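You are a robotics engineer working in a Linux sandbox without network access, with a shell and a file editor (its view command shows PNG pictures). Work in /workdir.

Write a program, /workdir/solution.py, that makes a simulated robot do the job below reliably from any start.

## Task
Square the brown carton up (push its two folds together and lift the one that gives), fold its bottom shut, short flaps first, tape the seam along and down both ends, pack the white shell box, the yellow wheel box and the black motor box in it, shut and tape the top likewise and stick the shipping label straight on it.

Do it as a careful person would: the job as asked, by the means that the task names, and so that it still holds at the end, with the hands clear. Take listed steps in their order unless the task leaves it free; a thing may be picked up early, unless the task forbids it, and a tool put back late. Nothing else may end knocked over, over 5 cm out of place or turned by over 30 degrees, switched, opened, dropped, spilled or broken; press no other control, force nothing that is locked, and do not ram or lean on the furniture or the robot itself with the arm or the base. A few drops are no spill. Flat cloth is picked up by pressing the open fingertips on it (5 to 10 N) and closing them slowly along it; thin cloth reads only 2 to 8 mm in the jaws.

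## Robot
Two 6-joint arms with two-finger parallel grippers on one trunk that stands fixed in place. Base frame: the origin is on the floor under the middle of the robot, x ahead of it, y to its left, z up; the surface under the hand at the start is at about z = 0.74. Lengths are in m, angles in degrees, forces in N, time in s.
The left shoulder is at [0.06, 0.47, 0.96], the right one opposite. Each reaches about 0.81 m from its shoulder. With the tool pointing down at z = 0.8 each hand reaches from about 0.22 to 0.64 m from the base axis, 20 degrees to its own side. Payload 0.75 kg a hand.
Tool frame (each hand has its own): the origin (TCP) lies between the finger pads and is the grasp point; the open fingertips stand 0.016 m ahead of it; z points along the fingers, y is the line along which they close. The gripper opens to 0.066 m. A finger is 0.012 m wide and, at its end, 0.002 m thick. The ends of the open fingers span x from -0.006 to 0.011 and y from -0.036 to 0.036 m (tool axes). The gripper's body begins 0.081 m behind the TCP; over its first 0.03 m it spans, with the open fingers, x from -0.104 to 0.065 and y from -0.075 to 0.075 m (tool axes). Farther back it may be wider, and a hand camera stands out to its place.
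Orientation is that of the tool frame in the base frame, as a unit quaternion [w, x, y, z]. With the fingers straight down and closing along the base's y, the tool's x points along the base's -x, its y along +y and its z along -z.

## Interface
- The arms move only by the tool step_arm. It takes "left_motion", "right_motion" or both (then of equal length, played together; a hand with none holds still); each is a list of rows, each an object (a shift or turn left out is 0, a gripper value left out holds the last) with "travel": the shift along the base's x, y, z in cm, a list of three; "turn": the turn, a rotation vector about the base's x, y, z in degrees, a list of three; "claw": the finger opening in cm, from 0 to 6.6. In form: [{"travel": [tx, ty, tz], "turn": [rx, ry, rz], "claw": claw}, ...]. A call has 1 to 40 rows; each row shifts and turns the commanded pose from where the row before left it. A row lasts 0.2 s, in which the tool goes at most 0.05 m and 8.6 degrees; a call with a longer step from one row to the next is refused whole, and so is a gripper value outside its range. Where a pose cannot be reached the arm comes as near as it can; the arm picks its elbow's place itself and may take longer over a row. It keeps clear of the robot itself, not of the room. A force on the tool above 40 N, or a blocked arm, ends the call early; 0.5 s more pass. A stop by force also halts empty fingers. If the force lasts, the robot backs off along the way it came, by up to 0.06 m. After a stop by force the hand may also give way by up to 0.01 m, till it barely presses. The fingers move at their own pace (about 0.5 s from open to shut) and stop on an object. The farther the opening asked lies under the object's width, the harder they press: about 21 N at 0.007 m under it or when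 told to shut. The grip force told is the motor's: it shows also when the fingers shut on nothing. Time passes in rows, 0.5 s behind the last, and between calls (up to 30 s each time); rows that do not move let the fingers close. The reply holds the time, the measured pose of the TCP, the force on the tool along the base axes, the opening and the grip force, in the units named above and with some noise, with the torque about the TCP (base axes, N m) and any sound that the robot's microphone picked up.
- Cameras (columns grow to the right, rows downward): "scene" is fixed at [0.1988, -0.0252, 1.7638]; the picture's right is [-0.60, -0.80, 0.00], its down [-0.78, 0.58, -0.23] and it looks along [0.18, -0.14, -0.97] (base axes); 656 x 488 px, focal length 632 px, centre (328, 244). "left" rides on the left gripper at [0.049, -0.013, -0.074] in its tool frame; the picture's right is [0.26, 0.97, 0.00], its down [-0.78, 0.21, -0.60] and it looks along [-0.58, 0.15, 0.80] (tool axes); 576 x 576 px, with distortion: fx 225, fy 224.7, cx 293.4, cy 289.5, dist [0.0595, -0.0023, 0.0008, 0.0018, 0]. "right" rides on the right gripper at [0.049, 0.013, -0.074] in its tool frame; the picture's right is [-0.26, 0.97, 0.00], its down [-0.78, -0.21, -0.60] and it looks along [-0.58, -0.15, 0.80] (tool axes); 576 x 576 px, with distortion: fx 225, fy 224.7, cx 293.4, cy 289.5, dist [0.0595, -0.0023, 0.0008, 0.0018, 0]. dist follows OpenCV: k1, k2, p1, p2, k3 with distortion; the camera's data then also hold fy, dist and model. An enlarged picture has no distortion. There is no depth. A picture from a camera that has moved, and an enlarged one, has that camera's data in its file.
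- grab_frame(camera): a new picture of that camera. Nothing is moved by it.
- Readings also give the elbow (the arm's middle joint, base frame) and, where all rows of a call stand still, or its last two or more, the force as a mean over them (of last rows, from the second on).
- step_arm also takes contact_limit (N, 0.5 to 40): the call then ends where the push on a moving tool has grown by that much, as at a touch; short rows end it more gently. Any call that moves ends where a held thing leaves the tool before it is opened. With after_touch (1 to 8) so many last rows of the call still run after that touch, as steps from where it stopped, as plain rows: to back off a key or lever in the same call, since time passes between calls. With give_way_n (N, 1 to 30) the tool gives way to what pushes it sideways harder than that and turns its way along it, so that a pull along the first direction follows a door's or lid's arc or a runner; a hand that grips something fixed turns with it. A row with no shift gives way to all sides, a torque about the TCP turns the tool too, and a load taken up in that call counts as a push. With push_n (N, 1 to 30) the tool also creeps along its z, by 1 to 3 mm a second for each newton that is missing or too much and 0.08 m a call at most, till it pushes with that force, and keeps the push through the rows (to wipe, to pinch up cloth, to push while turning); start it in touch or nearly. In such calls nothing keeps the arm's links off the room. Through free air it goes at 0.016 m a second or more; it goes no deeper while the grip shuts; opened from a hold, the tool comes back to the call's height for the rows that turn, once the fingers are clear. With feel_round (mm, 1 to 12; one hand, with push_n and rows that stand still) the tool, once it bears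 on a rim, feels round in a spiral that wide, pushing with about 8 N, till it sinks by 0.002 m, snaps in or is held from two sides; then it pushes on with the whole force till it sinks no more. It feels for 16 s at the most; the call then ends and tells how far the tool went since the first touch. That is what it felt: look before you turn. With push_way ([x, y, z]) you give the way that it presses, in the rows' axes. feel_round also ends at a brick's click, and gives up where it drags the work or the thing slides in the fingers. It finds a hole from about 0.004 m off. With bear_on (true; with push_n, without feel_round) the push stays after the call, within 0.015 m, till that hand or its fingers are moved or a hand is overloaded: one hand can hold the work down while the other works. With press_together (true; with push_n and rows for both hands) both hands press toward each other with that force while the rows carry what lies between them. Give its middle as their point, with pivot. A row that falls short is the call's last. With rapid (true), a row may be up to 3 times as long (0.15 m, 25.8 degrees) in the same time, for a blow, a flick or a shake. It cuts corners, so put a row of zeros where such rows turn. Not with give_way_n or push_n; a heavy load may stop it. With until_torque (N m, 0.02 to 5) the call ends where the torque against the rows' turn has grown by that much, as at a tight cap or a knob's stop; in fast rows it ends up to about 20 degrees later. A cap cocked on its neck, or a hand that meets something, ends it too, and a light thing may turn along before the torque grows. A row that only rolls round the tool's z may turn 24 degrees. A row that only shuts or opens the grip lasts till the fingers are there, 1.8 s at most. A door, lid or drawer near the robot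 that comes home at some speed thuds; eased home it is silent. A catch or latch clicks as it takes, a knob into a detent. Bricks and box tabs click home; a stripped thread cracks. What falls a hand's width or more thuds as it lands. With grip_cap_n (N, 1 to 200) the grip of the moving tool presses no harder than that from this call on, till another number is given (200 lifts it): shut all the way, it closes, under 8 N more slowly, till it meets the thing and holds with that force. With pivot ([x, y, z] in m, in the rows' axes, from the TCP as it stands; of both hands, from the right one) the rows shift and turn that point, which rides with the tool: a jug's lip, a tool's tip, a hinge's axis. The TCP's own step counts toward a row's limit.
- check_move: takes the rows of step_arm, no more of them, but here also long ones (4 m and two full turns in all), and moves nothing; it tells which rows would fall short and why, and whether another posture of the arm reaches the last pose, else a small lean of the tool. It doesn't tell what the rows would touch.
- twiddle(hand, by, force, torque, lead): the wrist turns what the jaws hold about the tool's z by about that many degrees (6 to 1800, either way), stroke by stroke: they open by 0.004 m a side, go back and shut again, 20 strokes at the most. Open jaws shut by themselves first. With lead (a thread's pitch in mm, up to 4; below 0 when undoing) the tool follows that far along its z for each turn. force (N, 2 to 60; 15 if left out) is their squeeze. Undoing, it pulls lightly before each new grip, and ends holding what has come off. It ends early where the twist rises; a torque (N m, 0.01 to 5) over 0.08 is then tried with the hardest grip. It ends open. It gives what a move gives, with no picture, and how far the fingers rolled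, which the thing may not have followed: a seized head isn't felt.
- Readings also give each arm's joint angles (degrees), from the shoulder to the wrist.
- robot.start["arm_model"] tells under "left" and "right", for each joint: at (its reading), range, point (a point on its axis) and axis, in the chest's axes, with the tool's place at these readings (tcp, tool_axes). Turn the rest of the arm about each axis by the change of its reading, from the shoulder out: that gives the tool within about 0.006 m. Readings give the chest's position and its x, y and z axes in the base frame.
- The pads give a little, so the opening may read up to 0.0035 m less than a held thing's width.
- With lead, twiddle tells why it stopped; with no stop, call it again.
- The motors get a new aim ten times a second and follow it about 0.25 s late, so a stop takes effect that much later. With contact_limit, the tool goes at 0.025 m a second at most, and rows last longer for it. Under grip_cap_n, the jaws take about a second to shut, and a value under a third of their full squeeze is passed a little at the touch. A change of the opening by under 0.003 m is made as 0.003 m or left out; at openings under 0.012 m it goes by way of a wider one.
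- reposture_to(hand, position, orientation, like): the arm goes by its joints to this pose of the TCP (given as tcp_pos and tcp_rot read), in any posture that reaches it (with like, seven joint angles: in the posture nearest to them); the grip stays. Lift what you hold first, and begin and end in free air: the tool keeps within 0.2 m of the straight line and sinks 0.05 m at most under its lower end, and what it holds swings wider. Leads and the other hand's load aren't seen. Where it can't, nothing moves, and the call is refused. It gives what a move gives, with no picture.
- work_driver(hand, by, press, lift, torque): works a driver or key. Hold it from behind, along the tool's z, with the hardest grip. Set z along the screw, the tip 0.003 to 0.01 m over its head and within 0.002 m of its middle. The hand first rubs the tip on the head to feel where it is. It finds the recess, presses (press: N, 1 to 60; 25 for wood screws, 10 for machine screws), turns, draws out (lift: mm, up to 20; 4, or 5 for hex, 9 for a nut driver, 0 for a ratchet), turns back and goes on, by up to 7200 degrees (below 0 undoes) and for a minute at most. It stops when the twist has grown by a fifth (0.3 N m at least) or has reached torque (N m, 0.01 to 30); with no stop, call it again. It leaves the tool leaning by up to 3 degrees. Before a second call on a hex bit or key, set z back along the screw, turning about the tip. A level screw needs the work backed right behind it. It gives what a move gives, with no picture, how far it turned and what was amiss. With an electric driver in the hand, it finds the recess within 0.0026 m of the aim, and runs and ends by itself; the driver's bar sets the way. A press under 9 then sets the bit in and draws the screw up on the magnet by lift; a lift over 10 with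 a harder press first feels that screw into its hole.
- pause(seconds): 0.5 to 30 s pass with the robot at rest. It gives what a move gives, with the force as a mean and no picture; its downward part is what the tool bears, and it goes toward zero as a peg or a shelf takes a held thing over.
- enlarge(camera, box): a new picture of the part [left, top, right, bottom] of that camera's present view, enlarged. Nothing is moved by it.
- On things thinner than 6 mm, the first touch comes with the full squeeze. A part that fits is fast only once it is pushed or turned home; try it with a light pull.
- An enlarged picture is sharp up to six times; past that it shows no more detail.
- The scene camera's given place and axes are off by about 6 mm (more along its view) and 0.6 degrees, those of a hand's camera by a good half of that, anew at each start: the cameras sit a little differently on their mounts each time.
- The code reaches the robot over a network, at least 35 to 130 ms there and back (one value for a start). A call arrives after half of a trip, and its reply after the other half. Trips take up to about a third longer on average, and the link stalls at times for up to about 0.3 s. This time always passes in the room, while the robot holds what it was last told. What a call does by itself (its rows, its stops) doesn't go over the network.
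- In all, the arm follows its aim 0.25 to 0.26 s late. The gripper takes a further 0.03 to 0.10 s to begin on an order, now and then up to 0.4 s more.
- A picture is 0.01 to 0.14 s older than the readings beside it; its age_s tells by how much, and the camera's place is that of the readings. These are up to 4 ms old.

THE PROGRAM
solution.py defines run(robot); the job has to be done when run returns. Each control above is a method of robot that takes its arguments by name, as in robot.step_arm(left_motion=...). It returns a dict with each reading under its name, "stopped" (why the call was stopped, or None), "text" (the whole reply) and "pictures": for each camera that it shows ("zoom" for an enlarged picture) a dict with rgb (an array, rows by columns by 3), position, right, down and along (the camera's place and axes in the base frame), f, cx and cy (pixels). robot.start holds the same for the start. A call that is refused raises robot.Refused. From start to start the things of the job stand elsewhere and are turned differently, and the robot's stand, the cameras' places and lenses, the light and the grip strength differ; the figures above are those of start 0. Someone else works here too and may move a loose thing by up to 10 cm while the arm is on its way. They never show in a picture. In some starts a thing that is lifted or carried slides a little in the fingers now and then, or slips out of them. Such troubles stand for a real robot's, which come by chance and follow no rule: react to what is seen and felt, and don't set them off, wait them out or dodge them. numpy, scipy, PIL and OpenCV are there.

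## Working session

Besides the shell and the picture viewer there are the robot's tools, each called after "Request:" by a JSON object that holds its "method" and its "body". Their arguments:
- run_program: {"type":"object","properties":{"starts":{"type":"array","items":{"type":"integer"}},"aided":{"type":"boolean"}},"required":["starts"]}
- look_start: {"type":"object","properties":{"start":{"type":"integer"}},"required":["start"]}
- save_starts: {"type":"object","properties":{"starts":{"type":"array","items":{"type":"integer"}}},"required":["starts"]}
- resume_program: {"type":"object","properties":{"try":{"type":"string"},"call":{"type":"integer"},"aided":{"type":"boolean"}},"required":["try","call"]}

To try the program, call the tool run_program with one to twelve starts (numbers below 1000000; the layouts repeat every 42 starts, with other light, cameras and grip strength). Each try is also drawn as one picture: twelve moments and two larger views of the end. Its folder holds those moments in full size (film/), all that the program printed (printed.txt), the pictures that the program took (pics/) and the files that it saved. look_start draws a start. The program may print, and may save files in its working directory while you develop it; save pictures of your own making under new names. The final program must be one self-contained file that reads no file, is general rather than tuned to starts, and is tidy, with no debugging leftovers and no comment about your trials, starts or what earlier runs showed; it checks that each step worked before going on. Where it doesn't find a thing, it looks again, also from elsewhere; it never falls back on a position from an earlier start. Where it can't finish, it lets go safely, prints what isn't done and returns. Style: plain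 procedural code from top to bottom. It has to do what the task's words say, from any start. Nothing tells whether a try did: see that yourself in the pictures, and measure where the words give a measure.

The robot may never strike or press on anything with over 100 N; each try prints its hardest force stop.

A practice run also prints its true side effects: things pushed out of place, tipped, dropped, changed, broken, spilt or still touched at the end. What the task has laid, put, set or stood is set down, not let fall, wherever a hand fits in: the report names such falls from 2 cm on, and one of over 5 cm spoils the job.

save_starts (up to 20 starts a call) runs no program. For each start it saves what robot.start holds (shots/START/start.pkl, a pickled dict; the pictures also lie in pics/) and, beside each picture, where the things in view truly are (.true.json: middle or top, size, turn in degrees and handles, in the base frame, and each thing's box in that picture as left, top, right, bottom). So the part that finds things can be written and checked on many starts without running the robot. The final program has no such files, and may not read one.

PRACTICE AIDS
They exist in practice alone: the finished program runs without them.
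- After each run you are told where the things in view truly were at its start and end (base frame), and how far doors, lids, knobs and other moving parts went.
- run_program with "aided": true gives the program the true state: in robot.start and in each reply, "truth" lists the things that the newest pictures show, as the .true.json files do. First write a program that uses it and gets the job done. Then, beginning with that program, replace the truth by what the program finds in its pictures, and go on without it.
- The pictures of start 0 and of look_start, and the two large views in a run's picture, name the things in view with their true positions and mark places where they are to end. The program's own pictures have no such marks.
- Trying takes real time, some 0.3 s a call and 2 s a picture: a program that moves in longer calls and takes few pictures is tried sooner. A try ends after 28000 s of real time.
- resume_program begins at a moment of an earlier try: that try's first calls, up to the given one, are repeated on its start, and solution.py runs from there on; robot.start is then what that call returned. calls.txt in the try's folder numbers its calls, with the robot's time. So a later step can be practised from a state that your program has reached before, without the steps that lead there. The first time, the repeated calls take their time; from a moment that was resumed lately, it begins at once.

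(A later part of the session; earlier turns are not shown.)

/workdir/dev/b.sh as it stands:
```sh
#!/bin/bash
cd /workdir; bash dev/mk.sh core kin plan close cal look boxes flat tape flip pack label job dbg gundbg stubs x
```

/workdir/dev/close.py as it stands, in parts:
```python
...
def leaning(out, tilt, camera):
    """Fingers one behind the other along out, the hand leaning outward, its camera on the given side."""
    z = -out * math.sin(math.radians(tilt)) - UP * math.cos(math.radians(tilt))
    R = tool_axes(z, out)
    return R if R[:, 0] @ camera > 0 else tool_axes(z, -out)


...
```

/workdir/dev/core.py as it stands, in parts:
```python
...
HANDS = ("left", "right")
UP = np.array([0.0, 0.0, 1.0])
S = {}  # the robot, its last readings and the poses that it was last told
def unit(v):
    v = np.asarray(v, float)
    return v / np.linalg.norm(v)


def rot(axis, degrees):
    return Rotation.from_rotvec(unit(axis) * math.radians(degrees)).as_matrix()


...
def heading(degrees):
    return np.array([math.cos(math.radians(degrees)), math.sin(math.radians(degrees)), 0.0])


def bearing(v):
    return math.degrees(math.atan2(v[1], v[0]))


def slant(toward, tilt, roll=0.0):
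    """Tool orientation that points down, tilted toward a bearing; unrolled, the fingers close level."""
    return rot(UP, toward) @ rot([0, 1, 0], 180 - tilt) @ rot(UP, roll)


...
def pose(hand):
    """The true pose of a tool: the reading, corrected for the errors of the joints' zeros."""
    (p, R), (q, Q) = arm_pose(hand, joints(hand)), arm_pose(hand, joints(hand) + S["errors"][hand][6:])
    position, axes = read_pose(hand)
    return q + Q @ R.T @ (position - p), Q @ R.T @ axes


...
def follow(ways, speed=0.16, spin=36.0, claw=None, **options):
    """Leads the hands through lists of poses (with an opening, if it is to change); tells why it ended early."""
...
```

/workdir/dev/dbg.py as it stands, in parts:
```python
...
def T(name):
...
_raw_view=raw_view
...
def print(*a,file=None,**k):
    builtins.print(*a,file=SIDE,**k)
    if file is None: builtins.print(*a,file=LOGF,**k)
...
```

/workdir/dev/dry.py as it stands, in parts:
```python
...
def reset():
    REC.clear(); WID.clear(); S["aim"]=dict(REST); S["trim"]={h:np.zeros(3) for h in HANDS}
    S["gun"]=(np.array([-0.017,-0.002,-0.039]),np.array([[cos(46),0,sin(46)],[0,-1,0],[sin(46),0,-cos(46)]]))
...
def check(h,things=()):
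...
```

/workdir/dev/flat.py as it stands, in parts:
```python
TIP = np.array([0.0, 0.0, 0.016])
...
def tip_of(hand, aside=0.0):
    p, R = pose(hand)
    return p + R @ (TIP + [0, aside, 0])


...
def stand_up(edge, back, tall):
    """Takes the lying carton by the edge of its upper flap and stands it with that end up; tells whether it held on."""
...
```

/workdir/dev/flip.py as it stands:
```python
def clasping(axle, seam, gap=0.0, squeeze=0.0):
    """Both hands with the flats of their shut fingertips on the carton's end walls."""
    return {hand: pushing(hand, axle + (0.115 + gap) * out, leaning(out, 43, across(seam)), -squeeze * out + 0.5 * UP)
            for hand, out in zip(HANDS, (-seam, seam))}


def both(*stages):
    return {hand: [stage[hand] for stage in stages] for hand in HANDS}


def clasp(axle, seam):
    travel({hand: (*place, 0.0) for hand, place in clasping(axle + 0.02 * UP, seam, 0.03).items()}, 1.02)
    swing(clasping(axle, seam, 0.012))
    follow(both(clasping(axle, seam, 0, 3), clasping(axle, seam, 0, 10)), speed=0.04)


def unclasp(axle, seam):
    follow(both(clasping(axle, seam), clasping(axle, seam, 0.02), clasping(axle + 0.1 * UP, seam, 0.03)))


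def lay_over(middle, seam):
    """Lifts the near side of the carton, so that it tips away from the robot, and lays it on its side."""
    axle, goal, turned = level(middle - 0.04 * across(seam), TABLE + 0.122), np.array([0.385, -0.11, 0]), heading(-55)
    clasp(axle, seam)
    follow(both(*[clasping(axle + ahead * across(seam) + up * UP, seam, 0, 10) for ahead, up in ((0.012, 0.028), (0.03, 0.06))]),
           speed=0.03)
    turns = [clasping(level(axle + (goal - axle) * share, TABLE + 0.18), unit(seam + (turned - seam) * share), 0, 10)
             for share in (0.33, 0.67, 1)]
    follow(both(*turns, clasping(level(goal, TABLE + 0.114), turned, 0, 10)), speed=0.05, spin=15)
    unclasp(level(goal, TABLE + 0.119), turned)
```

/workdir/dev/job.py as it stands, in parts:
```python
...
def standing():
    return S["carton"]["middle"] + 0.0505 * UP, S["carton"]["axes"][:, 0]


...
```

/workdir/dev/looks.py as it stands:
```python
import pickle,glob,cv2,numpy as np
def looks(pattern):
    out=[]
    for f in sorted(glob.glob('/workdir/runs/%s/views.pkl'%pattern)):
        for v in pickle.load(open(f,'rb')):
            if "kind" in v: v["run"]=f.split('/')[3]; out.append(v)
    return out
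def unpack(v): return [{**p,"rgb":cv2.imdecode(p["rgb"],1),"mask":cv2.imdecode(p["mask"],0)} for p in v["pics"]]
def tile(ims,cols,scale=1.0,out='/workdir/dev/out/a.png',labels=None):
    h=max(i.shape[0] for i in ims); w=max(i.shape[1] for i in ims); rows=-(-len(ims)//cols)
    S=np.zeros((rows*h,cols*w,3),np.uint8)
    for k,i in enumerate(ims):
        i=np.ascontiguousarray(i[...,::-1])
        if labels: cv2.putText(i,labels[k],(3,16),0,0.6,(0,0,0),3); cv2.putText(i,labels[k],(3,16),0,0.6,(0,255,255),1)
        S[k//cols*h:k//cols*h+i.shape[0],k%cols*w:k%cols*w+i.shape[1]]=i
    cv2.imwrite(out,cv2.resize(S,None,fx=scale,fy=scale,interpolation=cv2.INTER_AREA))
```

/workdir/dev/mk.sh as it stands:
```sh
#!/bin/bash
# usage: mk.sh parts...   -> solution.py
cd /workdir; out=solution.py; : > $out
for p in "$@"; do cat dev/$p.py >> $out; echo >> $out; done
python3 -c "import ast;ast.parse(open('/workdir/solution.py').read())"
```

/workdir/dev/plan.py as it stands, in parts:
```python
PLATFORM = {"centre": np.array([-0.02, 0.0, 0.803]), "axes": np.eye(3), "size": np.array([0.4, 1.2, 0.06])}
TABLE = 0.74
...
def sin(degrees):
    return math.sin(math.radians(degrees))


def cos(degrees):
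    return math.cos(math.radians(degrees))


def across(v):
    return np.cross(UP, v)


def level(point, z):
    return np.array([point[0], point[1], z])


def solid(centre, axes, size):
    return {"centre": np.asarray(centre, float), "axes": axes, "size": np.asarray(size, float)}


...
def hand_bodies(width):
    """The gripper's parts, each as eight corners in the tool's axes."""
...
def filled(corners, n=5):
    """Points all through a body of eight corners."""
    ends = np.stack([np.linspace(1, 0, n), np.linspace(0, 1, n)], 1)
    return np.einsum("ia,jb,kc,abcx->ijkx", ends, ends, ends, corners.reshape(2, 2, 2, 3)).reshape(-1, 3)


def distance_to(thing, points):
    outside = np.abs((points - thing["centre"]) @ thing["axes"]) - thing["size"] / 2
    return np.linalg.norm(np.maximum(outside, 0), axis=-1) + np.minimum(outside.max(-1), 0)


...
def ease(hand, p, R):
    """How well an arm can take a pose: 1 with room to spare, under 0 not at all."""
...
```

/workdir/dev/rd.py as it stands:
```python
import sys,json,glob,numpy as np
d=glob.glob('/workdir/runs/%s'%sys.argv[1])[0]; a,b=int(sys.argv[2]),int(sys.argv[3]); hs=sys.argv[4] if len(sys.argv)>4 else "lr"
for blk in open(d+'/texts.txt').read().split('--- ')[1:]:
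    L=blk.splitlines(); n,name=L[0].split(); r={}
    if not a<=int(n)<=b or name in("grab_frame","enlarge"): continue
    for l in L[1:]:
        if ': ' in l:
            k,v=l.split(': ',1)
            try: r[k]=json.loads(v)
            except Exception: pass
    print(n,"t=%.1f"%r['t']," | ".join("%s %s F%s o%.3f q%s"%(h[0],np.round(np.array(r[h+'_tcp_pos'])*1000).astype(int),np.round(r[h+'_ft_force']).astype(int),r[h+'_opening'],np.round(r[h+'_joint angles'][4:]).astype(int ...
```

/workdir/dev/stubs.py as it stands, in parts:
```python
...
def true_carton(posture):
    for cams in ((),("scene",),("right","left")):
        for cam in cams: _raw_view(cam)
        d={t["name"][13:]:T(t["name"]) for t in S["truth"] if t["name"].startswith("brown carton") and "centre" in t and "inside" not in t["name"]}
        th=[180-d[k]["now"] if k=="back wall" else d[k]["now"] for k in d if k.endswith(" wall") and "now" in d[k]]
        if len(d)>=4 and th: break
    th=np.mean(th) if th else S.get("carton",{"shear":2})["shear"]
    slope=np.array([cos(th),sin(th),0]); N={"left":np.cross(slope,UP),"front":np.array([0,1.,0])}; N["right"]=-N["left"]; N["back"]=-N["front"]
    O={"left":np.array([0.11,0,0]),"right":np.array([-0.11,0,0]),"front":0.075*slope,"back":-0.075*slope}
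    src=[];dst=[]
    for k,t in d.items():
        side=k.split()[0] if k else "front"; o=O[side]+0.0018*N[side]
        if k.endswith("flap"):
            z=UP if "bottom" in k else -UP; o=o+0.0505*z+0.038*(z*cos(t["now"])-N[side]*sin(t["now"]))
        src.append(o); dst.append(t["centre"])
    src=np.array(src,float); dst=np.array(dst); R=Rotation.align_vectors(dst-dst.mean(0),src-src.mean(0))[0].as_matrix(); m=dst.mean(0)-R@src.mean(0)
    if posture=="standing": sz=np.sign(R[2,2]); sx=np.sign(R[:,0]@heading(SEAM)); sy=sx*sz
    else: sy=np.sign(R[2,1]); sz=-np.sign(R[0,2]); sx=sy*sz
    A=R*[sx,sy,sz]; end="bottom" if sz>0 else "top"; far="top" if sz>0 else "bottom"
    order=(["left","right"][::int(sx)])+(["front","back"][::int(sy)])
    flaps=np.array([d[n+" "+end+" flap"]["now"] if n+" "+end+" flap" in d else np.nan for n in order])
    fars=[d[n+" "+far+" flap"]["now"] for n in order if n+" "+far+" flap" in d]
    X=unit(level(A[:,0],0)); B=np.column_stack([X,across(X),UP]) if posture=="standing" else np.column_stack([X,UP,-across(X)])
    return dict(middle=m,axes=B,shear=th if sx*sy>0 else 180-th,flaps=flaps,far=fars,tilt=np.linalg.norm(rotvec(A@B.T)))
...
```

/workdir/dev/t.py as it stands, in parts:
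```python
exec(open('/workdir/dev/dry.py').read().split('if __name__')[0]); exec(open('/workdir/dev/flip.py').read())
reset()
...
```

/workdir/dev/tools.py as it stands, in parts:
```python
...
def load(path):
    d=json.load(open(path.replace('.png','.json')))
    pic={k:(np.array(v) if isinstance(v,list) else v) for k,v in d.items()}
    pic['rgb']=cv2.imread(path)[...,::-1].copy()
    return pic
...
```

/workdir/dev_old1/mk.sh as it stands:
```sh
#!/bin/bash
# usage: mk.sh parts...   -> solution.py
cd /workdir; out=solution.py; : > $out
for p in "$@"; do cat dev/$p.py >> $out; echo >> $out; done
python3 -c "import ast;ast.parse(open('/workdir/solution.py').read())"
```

View /workdir/runs/098_start28/film.png

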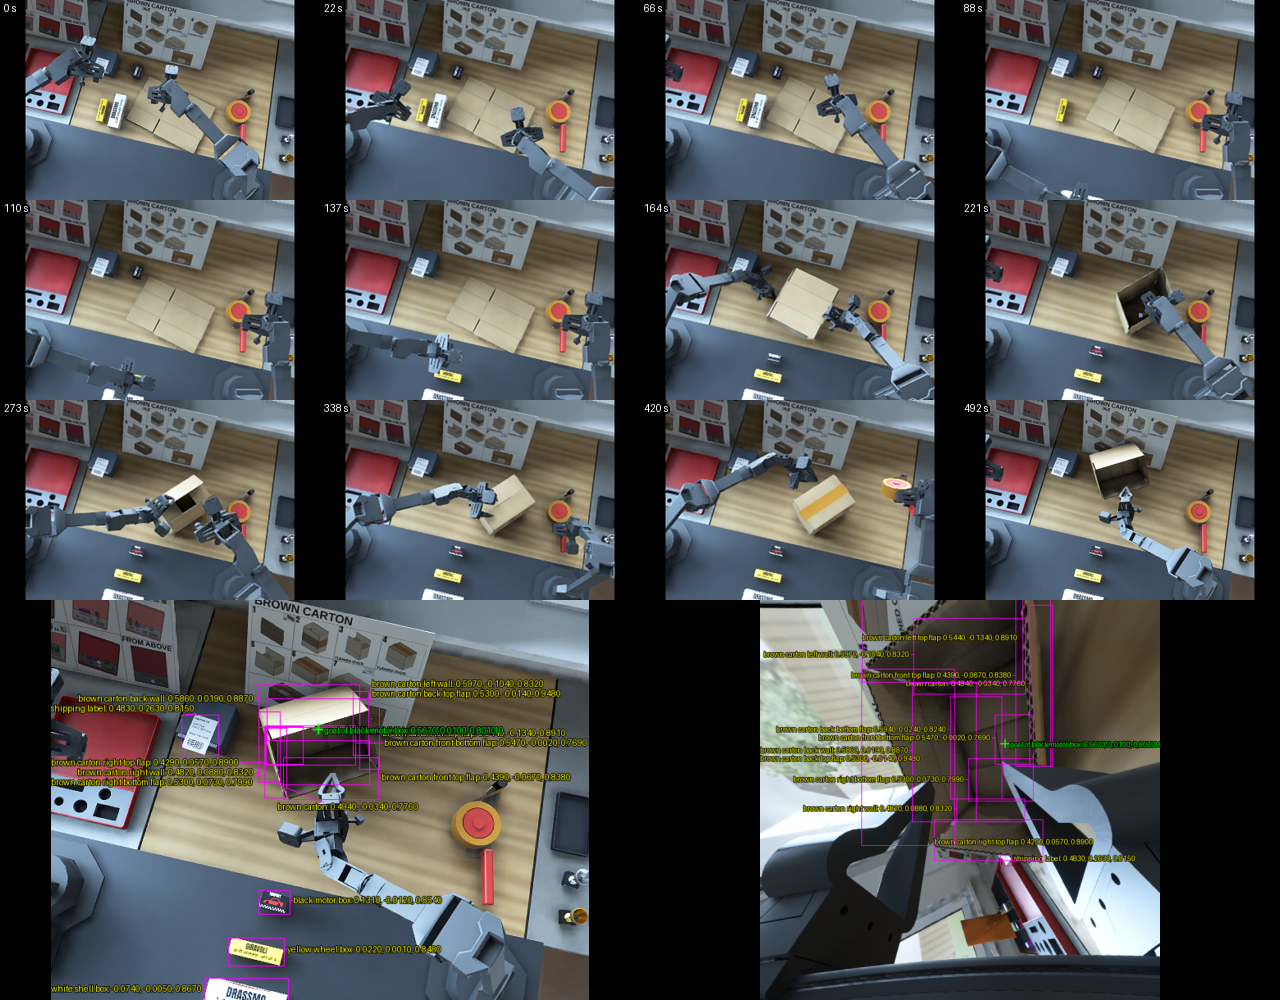

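```bash
cd /workdir && cat > dev/x.py <<'E'
RESUME=281
TAIL=30
def cs(tag):
    _raw_view("scene"); c=true_carton("standing"); d={t["name"][13:]:T(t["name"]) for t in S["truth"] if t["name"].startswith("brown carton") and "centre" in t}
    m,R=TRUE_POSE
    print("%-6s"%tag,m,"tip %.0f"%math.degrees(math.acos(R[2,2]))," ".join("%s %s lean %.0f"%(h[0],((tip_of(h)-m)@R*1000).round().astype(int),math.degrees(math.acos(abs(pose(h)[1][:,2]@R[:,0])))) for h in HANDS),"z %.3f %.3f"%(tip_of("left")[2],tip_of("right")[2]))
def body():
    middle,seam=standing()
    axle, goal, turned = level(middle - 0.04 * across(seam), TABLE + 0.122), np.array([0.385, -0.11, 0]), heading(-55)
    clasp(axle, seam); cs("clasp")
    for ahead, up in ((0.006,0.014),(0.012, 0.028),(0.021,0.044), (0.03, 0.06)):
        follow(both(clasping(axle + ahead * across(seam) + up * UP, seam, 0, 10)),speed=0.03); cs("up")
    for share in (0.33, 0.67, 1):
        follow(both(clasping(level(axle + (goal - axle) * share, TABLE + 0.18), unit(seam + (turned - seam) * share), 0, 10)),speed=0.05,spin=15); cs("turn")
    for z in (0.15,0.13,0.114):
        follow(both(clasping(level(goal, TABLE + z), turned, 0, 10)), speed=0.05, spin=15); cs("down")
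    unclasp(level(goal, TABLE + 0.119), turned); cs("off")
E
sed -i 's/^    if posture=="standing": sz=/    global TRUE_POSE; TRUE_POSE=m,R\n    if posture=="standing": sz=/' dev/stubs.py; bash dev/b.sh
```

```text
(no output)
```

Request:
{"method": "resume_program", "body": {"try": "098_start28", "call": 281, "aided": true}}

```text
start 28: the program ran to its end; ended at 473 s after 29 calls; force stops 0; side effects: sold shell is still touched; sold wheels is still touched; sold motor is still touched; picture: runs/099_start28/film.png
truly, at the start (base frame, m): brown carton middle [0.369, -0.048, 0.742], turned -104.0 degrees; white shell box middle [0.295, 0.129, 0.774], turned 0.0 degrees; brown carton inside top [0.326, -0.037, 0.818], turned -104.0 degrees; yellow wheel box middle [0.288, 0.208, 0.755], turned -178.0 degrees; black motor box middle [0.516, 0.085, 0.758], turned -5.0 degrees; shipping label middle [0.483, 0.262, 0.815], turned -95.0 degrees; brown carton left wall middle [0.377, -0.014, 0.748], turned to 2.0 degrees (shut 90.0, open 0.0); brown carton back wall middle [0.332, -0.193, 0.751], turned to 178.0 degrees (shut 90.0, open 0.0); brown carton front bottom flap middle [0.283, -0.026, 0.742], turned to 0.0 degrees (shut 90.0, open 0.0); brown carton left bottom flap middle [0.295, 0.007, 0.748], turned to 0.0 degrees (shut 90.0, open 0.0); brown carton back bottom flap middle [0.245, -0.171, 0.751], turned to 0.0 degrees (shut 90.0, open 0.0); brown carton front top flap middle [0.455, -0.07, 0.742], turned to 0.0 degrees (shut 90.0, open 0.0); brown carton left top flap middle [0.46, -0.035, 0.748], turned to 0.0 degrees (shut 90.0, open 0.0); brown carton back top flap middle [0.418, -0.215, 0.751], turned to 0.0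 degrees (shut 90.0, open 0.0); label feeder middle [0.521, 0.259, 0.777], turned -95.0 degrees; carton leaflet middle [0.709, -0.016, 0.873], turned -91.0 degrees
truly, at the end (base frame, m): brown carton middle [0.444, -0.046, 0.792], turned 93.0 degrees; white shell box middle [-0.074, -0.005, 0.867], turned -90.0 degrees; brown carton inside top [0.521, -0.041, 0.748], turned 93.0 degrees; yellow wheel box middle [0.022, 0.001, 0.848], turned -90.0 degrees; black motor box middle [0.131, -0.012, 0.854], turned -91.0 degrees; shipping label middle [0.483, 0.263, 0.815], turned -96.0 degrees; brown carton left top flap middle [0.527, -0.153, 0.877], turned to 1.3 degrees (shut 90.0, open 0.0); brown carton front top flap middle [0.445, -0.046, 0.881], turned to 1.1 degrees (shut 90.0, open 0.0); brown carton left wall middle [0.527, -0.154, 0.792], turned to 90.5 degrees (shut 90.0, open 0.0); brown carton right top flap middle [0.515, 0.07, 0.877], turned to -0.9 degrees (shut 90.0, open 0.0); brown carton back top flap middle [0.597, -0.039, 0.881], turned to 1.0 degrees (shut 90.0, open 0.0); brown carton left bottom flap middle [0.525, -0.116, 0.746], turned to 89.9 degrees (shut 90.0, open 0.0); brown carton right wall middle [0.515, 0.069, 0.792], turned to 90.5 degrees (shut 90.0, open 0.0); red tape gun middle [0.387, -0.45, 0.769], turned 9.0 degrees; brown carton front bottom flap middle [0.482, -0.044, 0.742], turned to 90.2 degrees (shut 90.0, open 0.0); brown carton back wall middle [0.598, -0.039, 0.792], turned to 89.5 degrees (shut 90.0, open 0.0)
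truly, parts that move: brown carton left wall turns from 90 (shut) to 0 (open) degrees: 2 at the start, 2 to 135 on the way, 90.5 at the end; brown carton back wall turns from 90 (shut) to 0 (open) degrees: 178 at the start, 45 to 178 on the way, 89.5 at the end; brown carton front bottom flap turns from 90 (shut) to 0 (open) degrees: 0 at the start, -0.4 to 90.3 on the way, 90.2 at the end; brown carton left bottom flap turns from 90 (shut) to 0 (open) degrees: 0 at the start, 0 to 104 on the way, 89.9 at the end; brown carton back bottom flap turns from 90 (shut) to 0 (open) degrees: 0 at the start, -8.9 to 90.4 on the way, 90 at the end; brown carton front top flap turns from 90 (shut) to 0 (open) degrees: 0 at the start, -1.1 to 3.8 on the way, 1.1 at the end; brown carton left top flap turns from 90 (shut) to 0 (open) degrees: 0 at the start, 0 to 1.8 on the way, 1.3 at the end; brown carton back top flap turns from 90 (shut) to 0 (open) degrees: 0 at the start, -1.2 to 4 on the way, 1 at the end
restored 098 call 281
clasp  [ 0.369 -0.166  0.869] tip 2 l [-112  -39    0] lean 44 r [118 -39  -7] lean 48 z 0.872 0.859
up     [ 0.372 -0.161  0.874] tip 4 l [-112  -39    0] lean 50 r [118 -39  -7] lean 43 z 0.868 0.875
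up     [ 0.376 -0.156  0.883] tip 9 l [-112  -39    0] lean 50 r [118 -38  -6] lean 43 z 0.882 0.890
up     [ 0.382 -0.152  0.89 ] tip 20 l [-112  -39    0] lean 50 r [117 -38  -3] lean 44 z 0.898 0.905
up     [ 0.385 -0.149  0.898] tip 35 l [-112  -39   -1] lean 50 r [118 -39   0] lean 44 z 0.914 0.925
turn   [ 0.378 -0.146  0.89 ] tip 41 l [-113  -40   -1] lean 48 r [117 -39   1] lean 45 z 0.914 0.919
turn   [ 0.394 -0.123  0.891] tip 45 l [-114  -39   -1] lean 48 r [116 -40   1] lean 45 z 0.914 0.923
turn   [ 0.409 -0.098  0.891] tip 47 l [-115  -39   -1] lean 48 r [115 -40   2] lean 45 z 0.916 0.924
down   [ 0.411 -0.097  0.877] tip 46 l [-115  -35   -7] lean 45 r [116 -33  -5] lean 47 z 0.897 0.897
down   [ 0.413 -0.095  0.876] tip 47 l [-114  -21  -25] lean 45 r [116 -19 -20] lean 46 z 0.874 0.877
down   [ 0.415 -0.095  0.876] tip 48 l [-115  -12  -35] lean 45 r [115 -10 -30] lean 47 z 0.861 0.862
off    [ 0.516 -0.043  0.792] tip 180 l [ -63  209 -161] lean 55 r [ 183   59 -163] lean 54 z 0.952 0.956
## END call 310
```

```bash
cd /workdir
python3 - <<'E'
import sys,json,pickle
sys.path.insert(0,'/workdir/dev')
exec(open('/workdir/dev/dry.py').read().split('if __name__')[0])
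def truth(s):
    T={}
    for k in (s,s+42):
        for c in ['scene','left','right']:
            try:
                for t in json.load(open(f'/workdir/shots/{k}/pics/000_{c}.true.json'))['things']: T[t['name']]=t
            except FileNotFoundError: pass
    return T
out={}
for s in range(42):
    T=truth(s); f=T.get("label feeder"); g=T.get("red tape gun"); tote=T.get("red tote"); lf=T.get("carton leaflet")
    if f is None and "shipping label" in T:
        l=T["shipping label"]; f=dict(centre=np.array(l["centre"])+0.038*heading(l["yaw"]+90),yaw=l["yaw"])
    out[s]=dict(f=f and (f["centre"][:2],f["yaw"]),g=g and g["centre"][:2],tote=tote and tote["centre"][:2],lf=lf and (lf["centre"][:2],lf["yaw"]))
    print(s,out[s])
pickle.dump(out,open('/tmp/lay.pkl','wb'))
print(truth(2)["label feeder"],truth(2)["red tape gun"])
E
```

```text
0 {'f': ([0.496, 0.138], -82.0), 'g': [0.389, -0.549], 'tote': None, 'lf': None}
1 {'f': ([0.571, 0.181], -86.0), 'g': None, 'tote': [0.425, 0.47], 'lf': ([0.752, -0.056], -92.0)}
2 {'f': ([0.573, 0.116], -91.0), 'g': [0.439, -0.599], 'tote': [0.425, 0.37], 'lf': None}
3 {'f': ([0.524, 0.156], -92.0), 'g': None, 'tote': [0.375, 0.47], 'lf': None}
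4 {'f': ([0.577, 0.232], -90.0), 'g': None, 'tote': None, 'lf': ([0.69, -0.082], -91.0)}
5 {'f': ([0.625, 0.214], -89.0), 'g': None, 'tote': [0.475, 0.52], 'lf': None}
6 {'f': ([0.557, 0.26], -86.0), 'g': None, 'tote': None, 'lf': ([0.738, -0.057], -98.0)}
7 {'f': ([0.497, 0.197], -102.0), 'g': None, 'tote': None, 'lf': ([0.648, -0.138], -85.0)}
8 {'f': ([0.52, 0.302], -81.0), 'g': None, 'tote': [0.375, 0.57], 'lf': ([0.741, 0.09], -94.0)}
9 {'f': ([0.572, 0.207], -96.0), 'g': None, 'tote': [0.425, 0.52], 'lf': None}
10 {'f': ([0.607, 0.061], -94.0), 'g': [0.489, -0.599], 'tote': None, 'lf': None}
11 {'f': ([0.546, 0.195], -90.0), 'g': None, 'tote': [0.425, 0.47], 'lf': None}
12 {'f': ([0.536, 0.133], -101.0), 'g': [0.439, -0.499], 'tote': None, 'lf': None}
13 {'f': ([0.567, 0.094], -102.0), 'g': [0.439, -0.499], 'tote': None, 'lf': None}
14 {'f': ([0.559, 0.181], -80.0), 'g': None, 'tote': None, 'lf': None}
15 {'f': ([0.491, 0.158], -82.0), 'g': [0.389, -0.549], 'tote': None, 'lf': None}
16 {'f': ([0.507, 0.097], -89.0), 'g': [0.439, -0.599], 'tote': [0.425, 0.37], 'lf': None}
17 {'f': ([0.496, 0.245], -90.0), 'g': None, 'tote': None, 'lf': ([0.699, 0.04], -90.0)}
18 {'f': ([0.468, 0.146], -78.0), 'g': [0.389, -0.549], 'tote': None, 'lf': None}
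19 {'f': ([0.511, 0.107], -83.0), 'g': None, 'tote': [0.375, 0.37], 'lf': None}
20 {'f': (array([0.561, 0.261]), -85.0), 'g': [0.439, -0.449], 'tote': None, 'lf': None}
21 {'f': ([0.498, 0.241], -95.0), 'g': None, 'tote': None, 'lf': ([0.699, 0.032], -84.0)}
22 {'f': ([0.596, 0.145], -90.0), 'g': None, 'tote': [0.475, 0.42], 'lf': None}
23 {'f': ([0.544, 0.198], -101.0), 'g': None, 'tote': [0.425, 0.47], 'lf': None}
24 {'f': ([0.571, 0.107], -86.0), 'g': None, 'tote': [0.475, 0.42], 'lf': None}
25 {'f': ([0.439, 0.23], -95.0), 'g': None, 'tote': None, 'lf': ([0.714, -0.031], -98.0)}
26 {'f': ([0.504, 0.241], -70.0), 'g': None, 'tote': [0.425, 0.52], 'lf': None}
27 {'f': ([0.524, 0.308], -88.0), 'g': None, 'tote': [0.425, 0.57], 'lf': None}
28 {'f': ([0.521, 0.259], -95.0), 'g': None, 'tote': None, 'lf': ([0.709, -0.016], -91.0)}
29 {'f': ([0.614, 0.151], -87.0), 'g': [0.489, -0.549], 'tote': None, 'lf': None}
30 {'f': ([0.557, 0.214], -95.0), 'g': None, 'tote': [0.425, 0.47], 'lf': None}
31 {'f': ([0.504, 0.278], -83.0), 'g': [0.389, -0.399], 'tote': None, 'lf': None}
32 {'f': ([0.547, 0.307], -84.0), 'g': [0.489, -0.399], 'tote': None, 'lf': None}
33 {'f': ([0.464, 0.125], -80.0), 'g': [0.389, -0.549], 'tote': None, 'lf': None}
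34 {'f': ([0.553, 0.291], -90.0), 'g': [0.439, -0.399], 'tote': None, 'lf': None}
35 {'f': ([0.621, 0.139], -84.0), 'g': None, 'tote': [0.475, 0.42], 'lf': None}
36 {'f': ([0.609, 0.238], -106.0), 'g': None, 'tote': None, 'lf': None}
37 {'f': (array([0.569, 0.248]), -96.0), 'g': [0.439, -0.449], 'tote': None, 'lf': ([0.768, -0.035], -94.0)}
38 {'f': ([0.551, 0.104], -92.0), 'g': [0.439, -0.599], 'tote': None, 'lf': ([0.769, -0.057], -99.0)}
39 {'f': ([0.546, 0.195], -90.0), 'g': [0.439, -0.499], 'tote': None, 'lf': None}
40 {'f': ([0.546, 0.245], -90.0), 'g': None, 'tote': [0.425, 0.52], 'lf': None}
41 {'f': ([0.581, 0.308], -81.0), 'g': None, 'tote': [0.475, 0.57], 'lf': None}
{'name': 'label feeder', 'centre': [0.573, 0.116, 0.777], 'size': [0.12, 0.118, 0.075], 'yaw': -91.0, 'tilt': 0, 'foot_top_z': [0.74, 0.815], 'box': [512, 210, 594, 242]} {'name': 'red tape gun', 'centre': [0.439, -0.599, 0.769], 'size': [0.307, 0.125, 0.058], 'yaw': 7.0, 'tilt': 0, 'foot_top_z': [0.74, 0.798], 'handles': [[0.348, -0.628, 0.769]], 'box': [-10, 95, 203, 340]}
```

```bash
cd /workdir && cat > /tmp/fl.py <<'E'
import sys,json,pickle
exec(open('/workdir/dev/dry.py').read().split('if __name__')[0])
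L=pickle.load(open('/tmp/lay.pkl','rb'))
def things(s):
    d=L[s]; (fc,fy)=d["f"]
    g=np.array(d["g"]) if d["g"] else np.array(d["tote"])+[0.014,-0.969] if d["tote"] else np.array([0.44,np.clip(round((fc[1]-0.67)/0.05)*0.05,-0.6,-0.4)])
    u=heading(7); h=level(g,0.769)-0.094*u-0.018*across(u); a=heading(fy+90)
    return [solid(h,rot(UP,7),(0.13,0.024,0.03)),solid(h+0.13*u+0.027*across(u),rot(UP,7),(0.1,0.108,0.058)),solid(level(fc,0.777),rot(UP,fy),(0.12,0.118,0.075)),solid(level(fc,0.812)-0.042*a,rot(UP,fy+90),(0.09,0.06,0.01))],g
def poses(m,along):
    back=across(along); fold=level(m-0.186*along-0.01*back,TABLE+0.002); hinge=fold+0.219*along
    cl=max((back,-back),key=lambda side: ease("left",fold,leaning(-along,38,side))); cr=max((-back,back),key=lambda side: ease("right",hinge,leaning(along,38,side)))
    def P(tip,R,w): return tip-R@TIP,R,w
    Rl=leaning(-along,38,cl); Rl2=leaning(-along,45,cl)
    left=[P(fold-0.015*along+0.002*UP,Rl,0),P(fold,Rl2,0),P(fold-0.03*along+0.01*UP,Rl,0),P(fold-0.06*along+0.06*UP,Rl,0)]
    right=[P(hinge+0.168*along,leaning(along,38,cr),0.02)]+[P(hinge+0.149*(cos(t)*along+sin(t)*UP),leaning(along,k,cr),0.02) for t,k in ((45,38),(91,34),(112,26),(136,18))]
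    wall=np.array([fold+0.01*back+b*back+r*(sin(135)*UP+cos(135)*along) for b in np.linspace(-.127,.127,9) for r in np.linspace(0,.153,8)])
    return left,right,wall
def room2(place,things):
    p,R,w=place; pts=p+np.vstack([filled(b,4) for b in hand_bodies(w)])@R.T
    return min(distance_to(t,pts).min() for t in things+[PLATFORM])
def score(s,x,y,yaw):
    th,g=things(s); l,r,wall=poses(np.array([x,y,0]),heading(yaw))
    return dict(el=min(ease("left",*p[:2]) for p in l),er=min(ease("right",*p[:2]) for p in r),rl=min(room2(p,th) for p in l),rr=room2(r[0],th),w=min(distance_to(t,wall).min() for t in th+[PLATFORM]))
if __name__=="__main__":
  for yaw in (-85,-92,-100,-108):
    for x in (0.33,0.35,0.38):
        print(yaw,x," ".join("%.2f:%.1f/%.1f"%(y,min(ease("left",*p[:2]) for p in poses(np.array([x,y,0]),heading(yaw))[0]),min(ease("right",*p[:2]) for p in poses(np.array([x,y,0]),heading(yaw))[1])) for y in (-0.28,-0.24,-0.2,-0.16,-0.12,-0.08,-0.04,0)))
E
python3 /tmp/fl.py
```

```text
-85 0.33 -0.28:0.2/1.0 -0.24:0.3/1.0 -0.20:0.4/1.0 -0.16:0.5/1.0 -0.12:0.7/1.0 -0.08:0.9/1.0 -0.04:1.0/1.0 0.00:1.0/1.0
-85 0.35 -0.28:-0.2/1.0 -0.24:0.5/1.0 -0.20:0.5/1.0 -0.16:0.6/1.0 -0.12:0.7/1.0 -0.08:0.9/1.0 -0.04:1.0/1.0 0.00:1.0/0.9
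-85 0.38 -0.28:-0.6/1.0 -0.24:0.7/1.0 -0.20:0.7/1.0 -0.16:0.7/1.0 -0.12:0.8/1.0 -0.08:1.0/1.0 -0.04:1.0/1.0 0.00:1.0/0.5
-92 0.33 -0.28:0.9/1.0 -0.24:0.9/1.0 -0.20:0.9/1.0 -0.16:0.9/1.0 -0.12:1.0/1.0 -0.08:1.0/1.0 -0.04:1.0/1.0 0.00:1.0/1.0
-92 0.35 -0.28:-0.4/1.0 -0.24:1.0/1.0 -0.20:1.0/1.0 -0.16:1.0/1.0 -0.12:0.9/1.0 -0.08:1.0/1.0 -0.04:1.0/1.0 0.00:1.0/0.8
-92 0.38 -0.28:-0.6/1.0 -0.24:0.9/1.0 -0.20:1.0/1.0 -0.16:1.0/1.0 -0.12:1.0/1.0 -0.08:1.0/1.0 -0.04:1.0/1.0 0.00:1.0/0.5
-100 0.33 -0.28:0.5/1.0 -0.24:0.9/1.0 -0.20:1.0/1.0 -0.16:1.0/1.0 -0.12:0.9/1.0 -0.08:1.0/1.0 -0.04:1.0/0.9 0.00:1.0/0.7
-100 0.35 -0.28:-0.6/1.0 -0.24:0.7/1.0 -0.20:1.0/1.0 -0.16:1.0/1.0 -0.12:1.0/1.0 -0.08:1.0/1.0 -0.04:1.0/1.0 0.00:1.0/0.8
-100 0.38 -0.28:-0.5/1.0 -0.24:0.5/1.0 -0.20:0.8/1.0 -0.16:1.0/1.0 -0.12:1.0/1.0 -0.08:0.9/1.0 -0.04:1.0/1.0 0.00:1.0/0.4
-108 0.33 -0.28:-0.6/1.0 -0.24:0.5/1.0 -0.20:0.8/1.0 -0.16:1.0/0.9 -0.12:1.0/0.9 -0.08:1.0/0.6 -0.04:1.0/0.3 0.00:1.0/0.1
-108 0.35 -0.28:-0.5/1.0 -0.24:0.3/1.0 -0.20:0.6/1.0 -0.16:0.9/1.0 -0.12:1.0/1.0 -0.08:1.0/0.7 -0.04:1.0/0.4 0.00:1.0/0.2
-108 0.38 -0.28:-0.7/1.0 -0.24:-0.6/1.0 -0.20:0.3/1.0 -0.16:0.6/1.0 -0.12:0.9/1.0 -0.08:1.0/0.9 -0.04:1.0/0.6 0.00:1.0/0.4
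```

```bash
cd /workdir && cat > /tmp/fl2.py <<'E'
exec(open('/tmp/fl.py').read().split('if __name__=="__main__":\n  for yaw')[0])
for s in range(42):
    th,g=things(s); out=[]
    for x,yaw in ((0.35,-90),(0.35,-95),(0.335,-90)):
        best=max(((min(v["rl"],v["rr"],v["w"],0.05),-abs(y+0.16),y,v) for y in np.arange(-0.24,-0.01,0.01) for v in [score(s,x,y,yaw)]),key=lambda t:t[:2]); v=best[3]
        out.append("y %.2f l %3.0f r %3.0f w %3.0f"%(best[2],v["rl"]*1000,v["rr"]*1000,v["w"]*1000))
    if min(v["rl"],v["rr"],v["w"])<0.03: print(s,"gun",g," | ".join(out))
E
python3 /tmp/fl2.py
```

```text
0 gun [ 0.389 -0.549] y -0.22 l   5 r   1 w  23 | y -0.22 l   6 r  12 w  28 | y -0.21 l  12 r  13 w  20
1 gun [ 0.439 -0.499] y -0.16 l  42 r  23 w  33 | y -0.16 l  22 r  23 w  28 | y -0.02 l  40 r  73 w  28
2 gun [ 0.439 -0.599] y -0.02 l  55 r  88 w  38 | y -0.23 l  28 r  25 w  31 | y -0.20 l  56 r  50 w  28
3 gun [ 0.389 -0.499] y -0.23 l  32 r   3 w  43 | y -0.18 l   2 r   2 w  22 | y -0.17 l   7 r   9 w   7
4 gun [ 0.44 -0.45] y -0.09 l  55 r  23 w  26 | y -0.11 l  55 r  23 w  31 | y -0.07 l  40 r  34 w  28
5 gun [ 0.489 -0.449] y -0.06 l  55 r  48 w  43 | y -0.10 l  78 r  44 w  45 | y -0.11 l  40 r  31 w  28
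6 gun [ 0.44 -0.4 ] y -0.06 l  55 r  23 w  19 | y -0.07 l  34 r  19 w  16 | y -0.06 l  40 r  23 w  21
7 gun [ 0.44 -0.45] y -0.13 l  14 r   5 w   8 | y -0.19 l  24 r   1 w  55 | y -0.13 l  18 r   7 w  11
8 gun [ 0.389 -0.399] y -0.04 l  26 r   8 w  12 | y -0.06 l  25 r  22 w  32 | y -0.06 l  40 r  13 w  27
9 gun [ 0.439 -0.449] y -0.11 l  55 r  23 w  25 | y -0.12 l  46 r  18 w  22 | y -0.02 l  40 r  73 w  25
10 gun [ 0.489 -0.599] y -0.16 l  79 r  85 w  43 | y -0.08 l  78 r  63 w  52 | y -0.16 l  40 r  73 w  28
11 gun [ 0.439 -0.499] y -0.16 l  26 r  23 w  28 | y -0.16 l  19 r  23 w  35 | y -0.13 l  40 r  27 w  24
12 gun [ 0.439 -0.499] y -0.02 l  51 r  88 w   5 | y -0.17 l   1 r  18 w   5 | y -0.02 l  40 r  73 w  20
13 gun [ 0.439 -0.499] y -0.02 l  55 r  88 w  43 | y -0.02 l  78 r  63 w  26 | y -0.09 l  40 r  57 w  28
14 gun [ 0.44 -0.5 ] y -0.16 l  33 r  23 w  25 | y -0.17 l  18 r  19 w  27 | y -0.02 l  40 r  73 w  26
15 gun [ 0.389 -0.549] y -0.20 l   5 r   6 w  24 | y -0.21 l  12 r  22 w  35 | y -0.21 l  13 r  13 w  28
16 gun [ 0.439 -0.599] y -0.02 l  55 r  88 w  10 | y -0.24 l   0 r  23 w  21 | y -0.02 l  40 r  73 w  10
17 gun [ 0.44 -0.4 ] y -0.13 l  29 r   1 w  41 | y -0.14 l  21 r   1 w  52 | y -0.08 l  12 r   7 w   5
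18 gun [ 0.389 -0.549] y -0.21 l   3 r   1 w  23 | y -0.22 l   7 r  12 w  33 | y -0.22 l   6 r   9 w  27
19 gun [ 0.389 -0.599] y -0.24 l  12 r   8 w  20 | y -0.24 l   5 r  21 w  24 | y -0.24 l  10 r  12 w  18
20 gun [ 0.439 -0.449] y -0.08 l  55 r  26 w  31 | y -0.08 l  40 r  25 w  23 | y -0.07 l  40 r  34 w  28
21 gun [ 0.44 -0.45] y -0.11 l  22 r  23 w  25 | y -0.12 l  12 r  19 w  39 | y -0.11 l  31 r  23 w  25
22 gun [ 0.489 -0.549] y -0.03 l  55 r  88 w  43 | y -0.20 l  43 r  44 w  45 | y -0.16 l  40 r  57 w  28
23 gun [ 0.439 -0.499] y -0.14 l  48 r  23 w  23 | y -0.16 l  21 r  23 w  42 | y -0.14 l  40 r  23 w  27
24 gun [ 0.489 -0.549] y -0.03 l  55 r  88 w  31 | y -0.22 l  17 r  24 w  21 | y -0.21 l  55 r  31 w  28
25 gun [ 0.44 -0.45] y -0.13 l   4 r   5 w  27 | y -0.19 l  11 r   1 w  62 | y -0.13 l   5 r   7 w  28
26 gun [ 0.439 -0.449] y -0.11 l  17 r  23 w  14 | y -0.12 l   9 r  18 w  25 | y -0.12 l  34 r  15 w  22
27 gun [ 0.439 -0.399] y -0.06 l  43 r  23 w  34 | y -0.06 l  32 r  23 w  42 | y -0.06 l  40 r  23 w  28
28 gun [ 0.44 -0.4 ] y -0.07 l  21 r  15 w  10 | y -0.07 l  12 r  19 w  20 | y -0.07 l  35 r  17 w  12
29 gun [ 0.489 -0.549] y -0.16 l  83 r  48 w  43 | y -0.19 l  60 r  53 w  49 | y -0.16 l  40 r  57 w  28
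30 gun [ 0.439 -0.499] y -0.13 l  55 r  26 w  28 | y -0.12 l  35 r  30 w  24 | y -0.12 l  40 r  34 w  28
31 gun [ 0.389 -0.399] y -0.05 l   8 r   6 w   5 | y -0.07 l  12 r  12 w  24 | y -0.06 l  24 r  13 w  10
32 gun [ 0.489 -0.399] y -0.06 l  55 r  30 w  35 | y -0.06 l  43 r  34 w  40 | y -0.06 l  40 r  31 w  28
33 gun [ 0.389 -0.549] y -0.23 l   1 r  -0 w  22 | y -0.23 l  -0 r   2 w  25 | y -0.23 l   2 r  -0 w  22
34 gun [ 0.439 -0.399] y -0.06 l  55 r  23 w  29 | y -0.06 l  39 r  23 w  32 | y -0.04 l  40 r  23 w  28
35 gun [ 0.489 -0.549] y -0.16 l  88 r  48 w  43 | y -0.02 l  78 r  63 w  56 | y -0.16 l  40 r  57 w  28
36 gun [ 0.44 -0.45] y -0.05 l  55 r  49 w  43 | y -0.06 l  78 r  38 w  36 | y -0.07 l  40 r  34 w  28
37 gun [ 0.439 -0.449] y -0.08 l  55 r  26 w  29 | y -0.11 l  58 r  23 w  42 | y -0.07 l  40 r  34 w  28
38 gun [ 0.439 -0.599] y -0.24 l  25 r  23 w  25 | y -0.24 l  20 r  23 w  28 | y -0.07 l  40 r  73 w  28
39 gun [ 0.439 -0.499] y -0.16 l  26 r  23 w  28 | y -0.16 l  19 r  23 w  35 | y -0.13 l  40 r  27 w  24
40 gun [ 0.439 -0.449] y -0.11 l  53 r  23 w  28 | y -0.11 l  38 r  23 w  35 | y -0.08 l  40 r  27 w  24
41 gun [ 0.489 -0.399] y -0.03 l  55 r  36 w  33 | y -0.05 l  65 r  44 w  44 | y -0.06 l  40 r  31 w  28
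```

```bash
cd /workdir && cat > /tmp/fl3.py <<'E'
exec(open('/tmp/fl.py').read().split('if __name__=="__main__":\n  for yaw')[0].replace("-0.01*back,TABLE","-0.03*back,TABLE").replace("fold+0.01*back+b*back+r*(sin(135)*UP+cos(135)*along) for b in np.linspace(-.127,.127,9) for r in np.linspace(0,.153,8)","fold+0.03*back+b*back+r*d for b in np.linspace(-.127,.127,14) for d,L in ((sin(135)*UP+cos(135)*along,.153),(along,.372),(UP,.153)) for r in np.linspace(0,L,14)").replace("filled(b,4)","filled(b,5)").replace("(0.1,0.108,0.058)","(0.1,0.1,0.058)"))
import multiprocessing
def one(s):
    th,g=things(s); best=None
    for x in (0.32,0.335,0.35,0.375):
      for yaw in (-85,-90,-96):
        for y in np.arange(-0.24,-0.03,0.015):
            v=score(s,x,y,yaw); w=min(min(v["rl"],v["rr"],v["w"]+0.004)/0.02,v["el"]/0.6,v["er"]/0.6,1)-abs(x-0.375)*2-abs(yaw+92)/100-abs(y+0.16)/2
            if best is None or w>best[0]: best=w,x,y,yaw,v
    v=best[4]; return "%d gun %s x %.3f y %.3f yaw %d l %3.0f r %3.0f w %3.0f ease %.1f %.1f"%(s,g,*best[1:4],v["rl"]*1000,v["rr"]*1000,v["w"]*1000,v["el"],v["er"])
with multiprocessing.Pool(2) as p: print("\n".join(p.map(one,[0,3,7,8,10,12,13,15,16,17,18,19,21,24,25,26,28,31,32,33,35,38])))
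E
time python3 /tmp/fl3.py
```

```text
0 gun [ 0.389 -0.549] x 0.320 y -0.210 yaw -90 l  21 r  23 w  13 ease 0.5 1.0
3 gun [ 0.389 -0.499] x 0.335 y -0.165 yaw -96 l   9 r  23 w  12 ease 1.0 1.0
7 gun [ 0.44 -0.45] x 0.335 y -0.135 yaw -96 l  19 r  11 w  20 ease 0.9 1.0
8 gun [ 0.389 -0.399] x 0.375 y -0.060 yaw -96 l  23 r  23 w  31 ease 1.0 1.0
10 gun [ 0.489 -0.599] x 0.375 y -0.165 yaw -90 l  73 r  83 w  20 ease 0.9 1.0
12 gun [ 0.439 -0.499] x 0.335 y -0.180 yaw -96 l  12 r  15 w  12 ease 1.0 1.0
13 gun [ 0.439 -0.499] x 0.335 y -0.150 yaw -90 l  20 r  24 w  17 ease 0.8 1.0
15 gun [ 0.389 -0.549] x 0.335 y -0.210 yaw -90 l  23 r  22 w  28 ease 0.6 1.0
16 gun [ 0.439 -0.599] x 0.320 y -0.240 yaw -90 l  27 r  34 w  13 ease 0.5 1.0
17 gun [ 0.44 -0.4 ] x 0.320 y -0.135 yaw -96 l  33 r   9 w   9 ease 1.0 1.0
18 gun [ 0.389 -0.549] x 0.335 y -0.225 yaw -96 l  13 r  14 w  32 ease 1.0 1.0
19 gun [ 0.389 -0.599] x 0.335 y -0.240 yaw -90 l  21 r  23 w  16 ease 0.6 1.0
21 gun [ 0.44 -0.45] x 0.350 y -0.105 yaw -90 l  29 r  23 w  21 ease 1.0 1.0
24 gun [ 0.489 -0.549] x 0.350 y -0.210 yaw -90 l  60 r  32 w  17 ease 0.7 1.0
25 gun [ 0.44 -0.45] x 0.350 y -0.120 yaw -85 l   9 r  14 w  14 ease 0.7 1.0
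26 gun [ 0.439 -0.449] x 0.335 y -0.120 yaw -96 l  26 r  24 w  27 ease 1.0 1.0
28 gun [ 0.44 -0.4 ] x 0.335 y -0.075 yaw -96 l  29 r  21 w  23 ease 1.0 1.0
31 gun [ 0.389 -0.399] x 0.350 y -0.060 yaw -90 l  29 r  17 w  11 ease 1.0 1.0
32 gun [ 0.489 -0.399] x 0.375 y -0.060 yaw -90 l  54 r  29 w  31 ease 1.0 1.0
33 gun [ 0.389 -0.549] x 0.320 y -0.225 yaw -90 l  10 r   9 w  13 ease 0.5 1.0
35 gun [ 0.489 -0.549] x 0.375 y -0.165 yaw -90 l  84 r  46 w  36 ease 0.9 1.0
38 gun [ 0.439 -0.599] x 0.375 y -0.240 yaw -90 l  21 r  24 w  20 ease 0.9 1.0
real	1m0.329s
user	1m49.889s
sys	0m0.184s
```

```bash
cd /workdir && python3 - <<'E'
s=open('dev/flip.py').read()
s=s[:s.index("def lay_over")]+'''def lay_over(middle, seam, goal=np.array([0.385, -0.11, 0]), turned=heading(-55)):
    """Lifts the near side of the carton, so that it tips away from the robot, and lays it on its side."""
    axle = level(middle - 0.04 * across(seam), TABLE + 0.125)
    clasp(axle, seam)
    stages = [clasping(axle + up * UP, seam, 0, 10) for up in (0.035, 0.07)]
    stages += [clasping(level(goal - back * across(turned), TABLE + height), turned, 0, 10)
               for back, height in ((0.055, 0.195), (0.045, 0.165), (0.025, 0.145), (0, 0.114))]
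    follow(both(*stages), speed=0.03, spin=10)
    unclasp(level(goal, TABLE + 0.119), turned)
'''
open('dev/flip.py','w').write(s)
E
cat > /tmp/lo.py <<'E'
exec(open('/workdir/dev/dry.py').read().split('if __name__')[0])
def untrim(*a): pass
for gx,gy,b in ((0.385,-0.11,-55),(0.385,-0.11,-45),(0.39,-0.11,-40),(0.41,-0.10,-45),(0.41,-0.10,-50),(0.40,-0.08,-45),(0.42,-0.08,-45),(0.40,-0.12,-45)):
    reset(); X=heading(-45); lay_over(np.array([0.37,-0.15,0.866]),X,np.array([gx,gy,0]),heading(b))
    a=[check(h) for h in HANDS]
    reset(); back=across(heading(b)); e=level(np.array([gx,gy,0])-0.128*back,TABLE+0.155)
    S["aim"]["right"]=(e+0.1*UP,slant(bearing(back),30)); stand_up(e,back,0.177)
    print(gx,gy,b,"L",a[0],"R",a[1],"| stand",check("right"))
for x,y,b in ((0.32,-0.24,-90),(0.32,-0.21,-86),(0.335,-0.225,-96),(0.335,-0.135,-99),(0.375,-0.06,-96),(0.375,-0.06,-87),(0.35,-0.06,-90),(0.375,-0.165,-90),(0.35,-0.12,-85),(0.335,-0.075,-96)):
    reset(); back=across(heading(b)); e=level(np.array([x,y,0])-0.075*heading(b)-0.1265*back,TABLE+0.155); stand_up(e,back,0.253); print(x,y,b,check("right"))
E
python3 /tmp/lo.py
```

```text
0.385 -0.11 -55 L   -3bend@10 j 10 room 0.045@1 R   37j6  @11 j  2 room 0.116@9 | stand   43j5  @6 j 22 room 0.018@1
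0.385 -0.11 -45 L   20bend@8 j  5 room 0.041@11 R   25span@11 j  3 room 0.116@9 | stand   20j5  @6 j 23 room 0.015@1
0.39 -0.11 -40 L   31bend@8 j  4 room 0.039@11 R   -1span@11 j  5 room 0.115@9 | stand   20j6  @6 j314 room 0.017@1
0.41 -0.1 -45 L   15bend@9 j  6 room 0.045@1 R   -1span@11 j  5 room 0.116@9 | stand   20j5  @6 j 23 room 0.020@1
0.41 -0.1 -50 L    3bend@9 j  8 room 0.045@1 R   21span@11 j  3 room 0.116@9 | stand   31j5  @6 j 22 room 0.019@1
0.4 -0.08 -45 L   13bend@9 j  7 room 0.045@1 R    3span@11 j  4 room 0.116@9 | stand   20j5  @6 j 23 room 0.017@1
0.42 -0.08 -45 L   10bend@9 j  7 room 0.045@1 R  -16span@11 j  6 room 0.116@9 | stand   20j5  @6 j 23 room 0.023@1
0.4 -0.12 -45 L   19bend@9 j  5 room 0.045@1 R   14span@11 j  3 room 0.116@9 | stand   20j5  @6 j 23 room 0.017@1
0.32 -0.24 -90   49span@5 j 20 room 0.016@2
0.32 -0.21 -86   50span@5 j 21 room 0.016@2
0.335 -0.225 -96   48span@6 j 19 room 0.016@2
0.335 -0.135 -99   48span@5 j 19 room 0.016@2
0.375 -0.06 -96   46j2  @0 j 19 room 0.016@2
0.375 -0.06 -87   50span@5 j 20 room 0.016@2
0.35 -0.06 -90   49span@5 j 20 room 0.016@2
0.375 -0.165 -90   49span@5 j 20 room 0.016@2
0.35 -0.12 -85   50span@5 j 21 room 0.016@2
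0.335 -0.075 -96   48span@6 j 19 room 0.016@2
```

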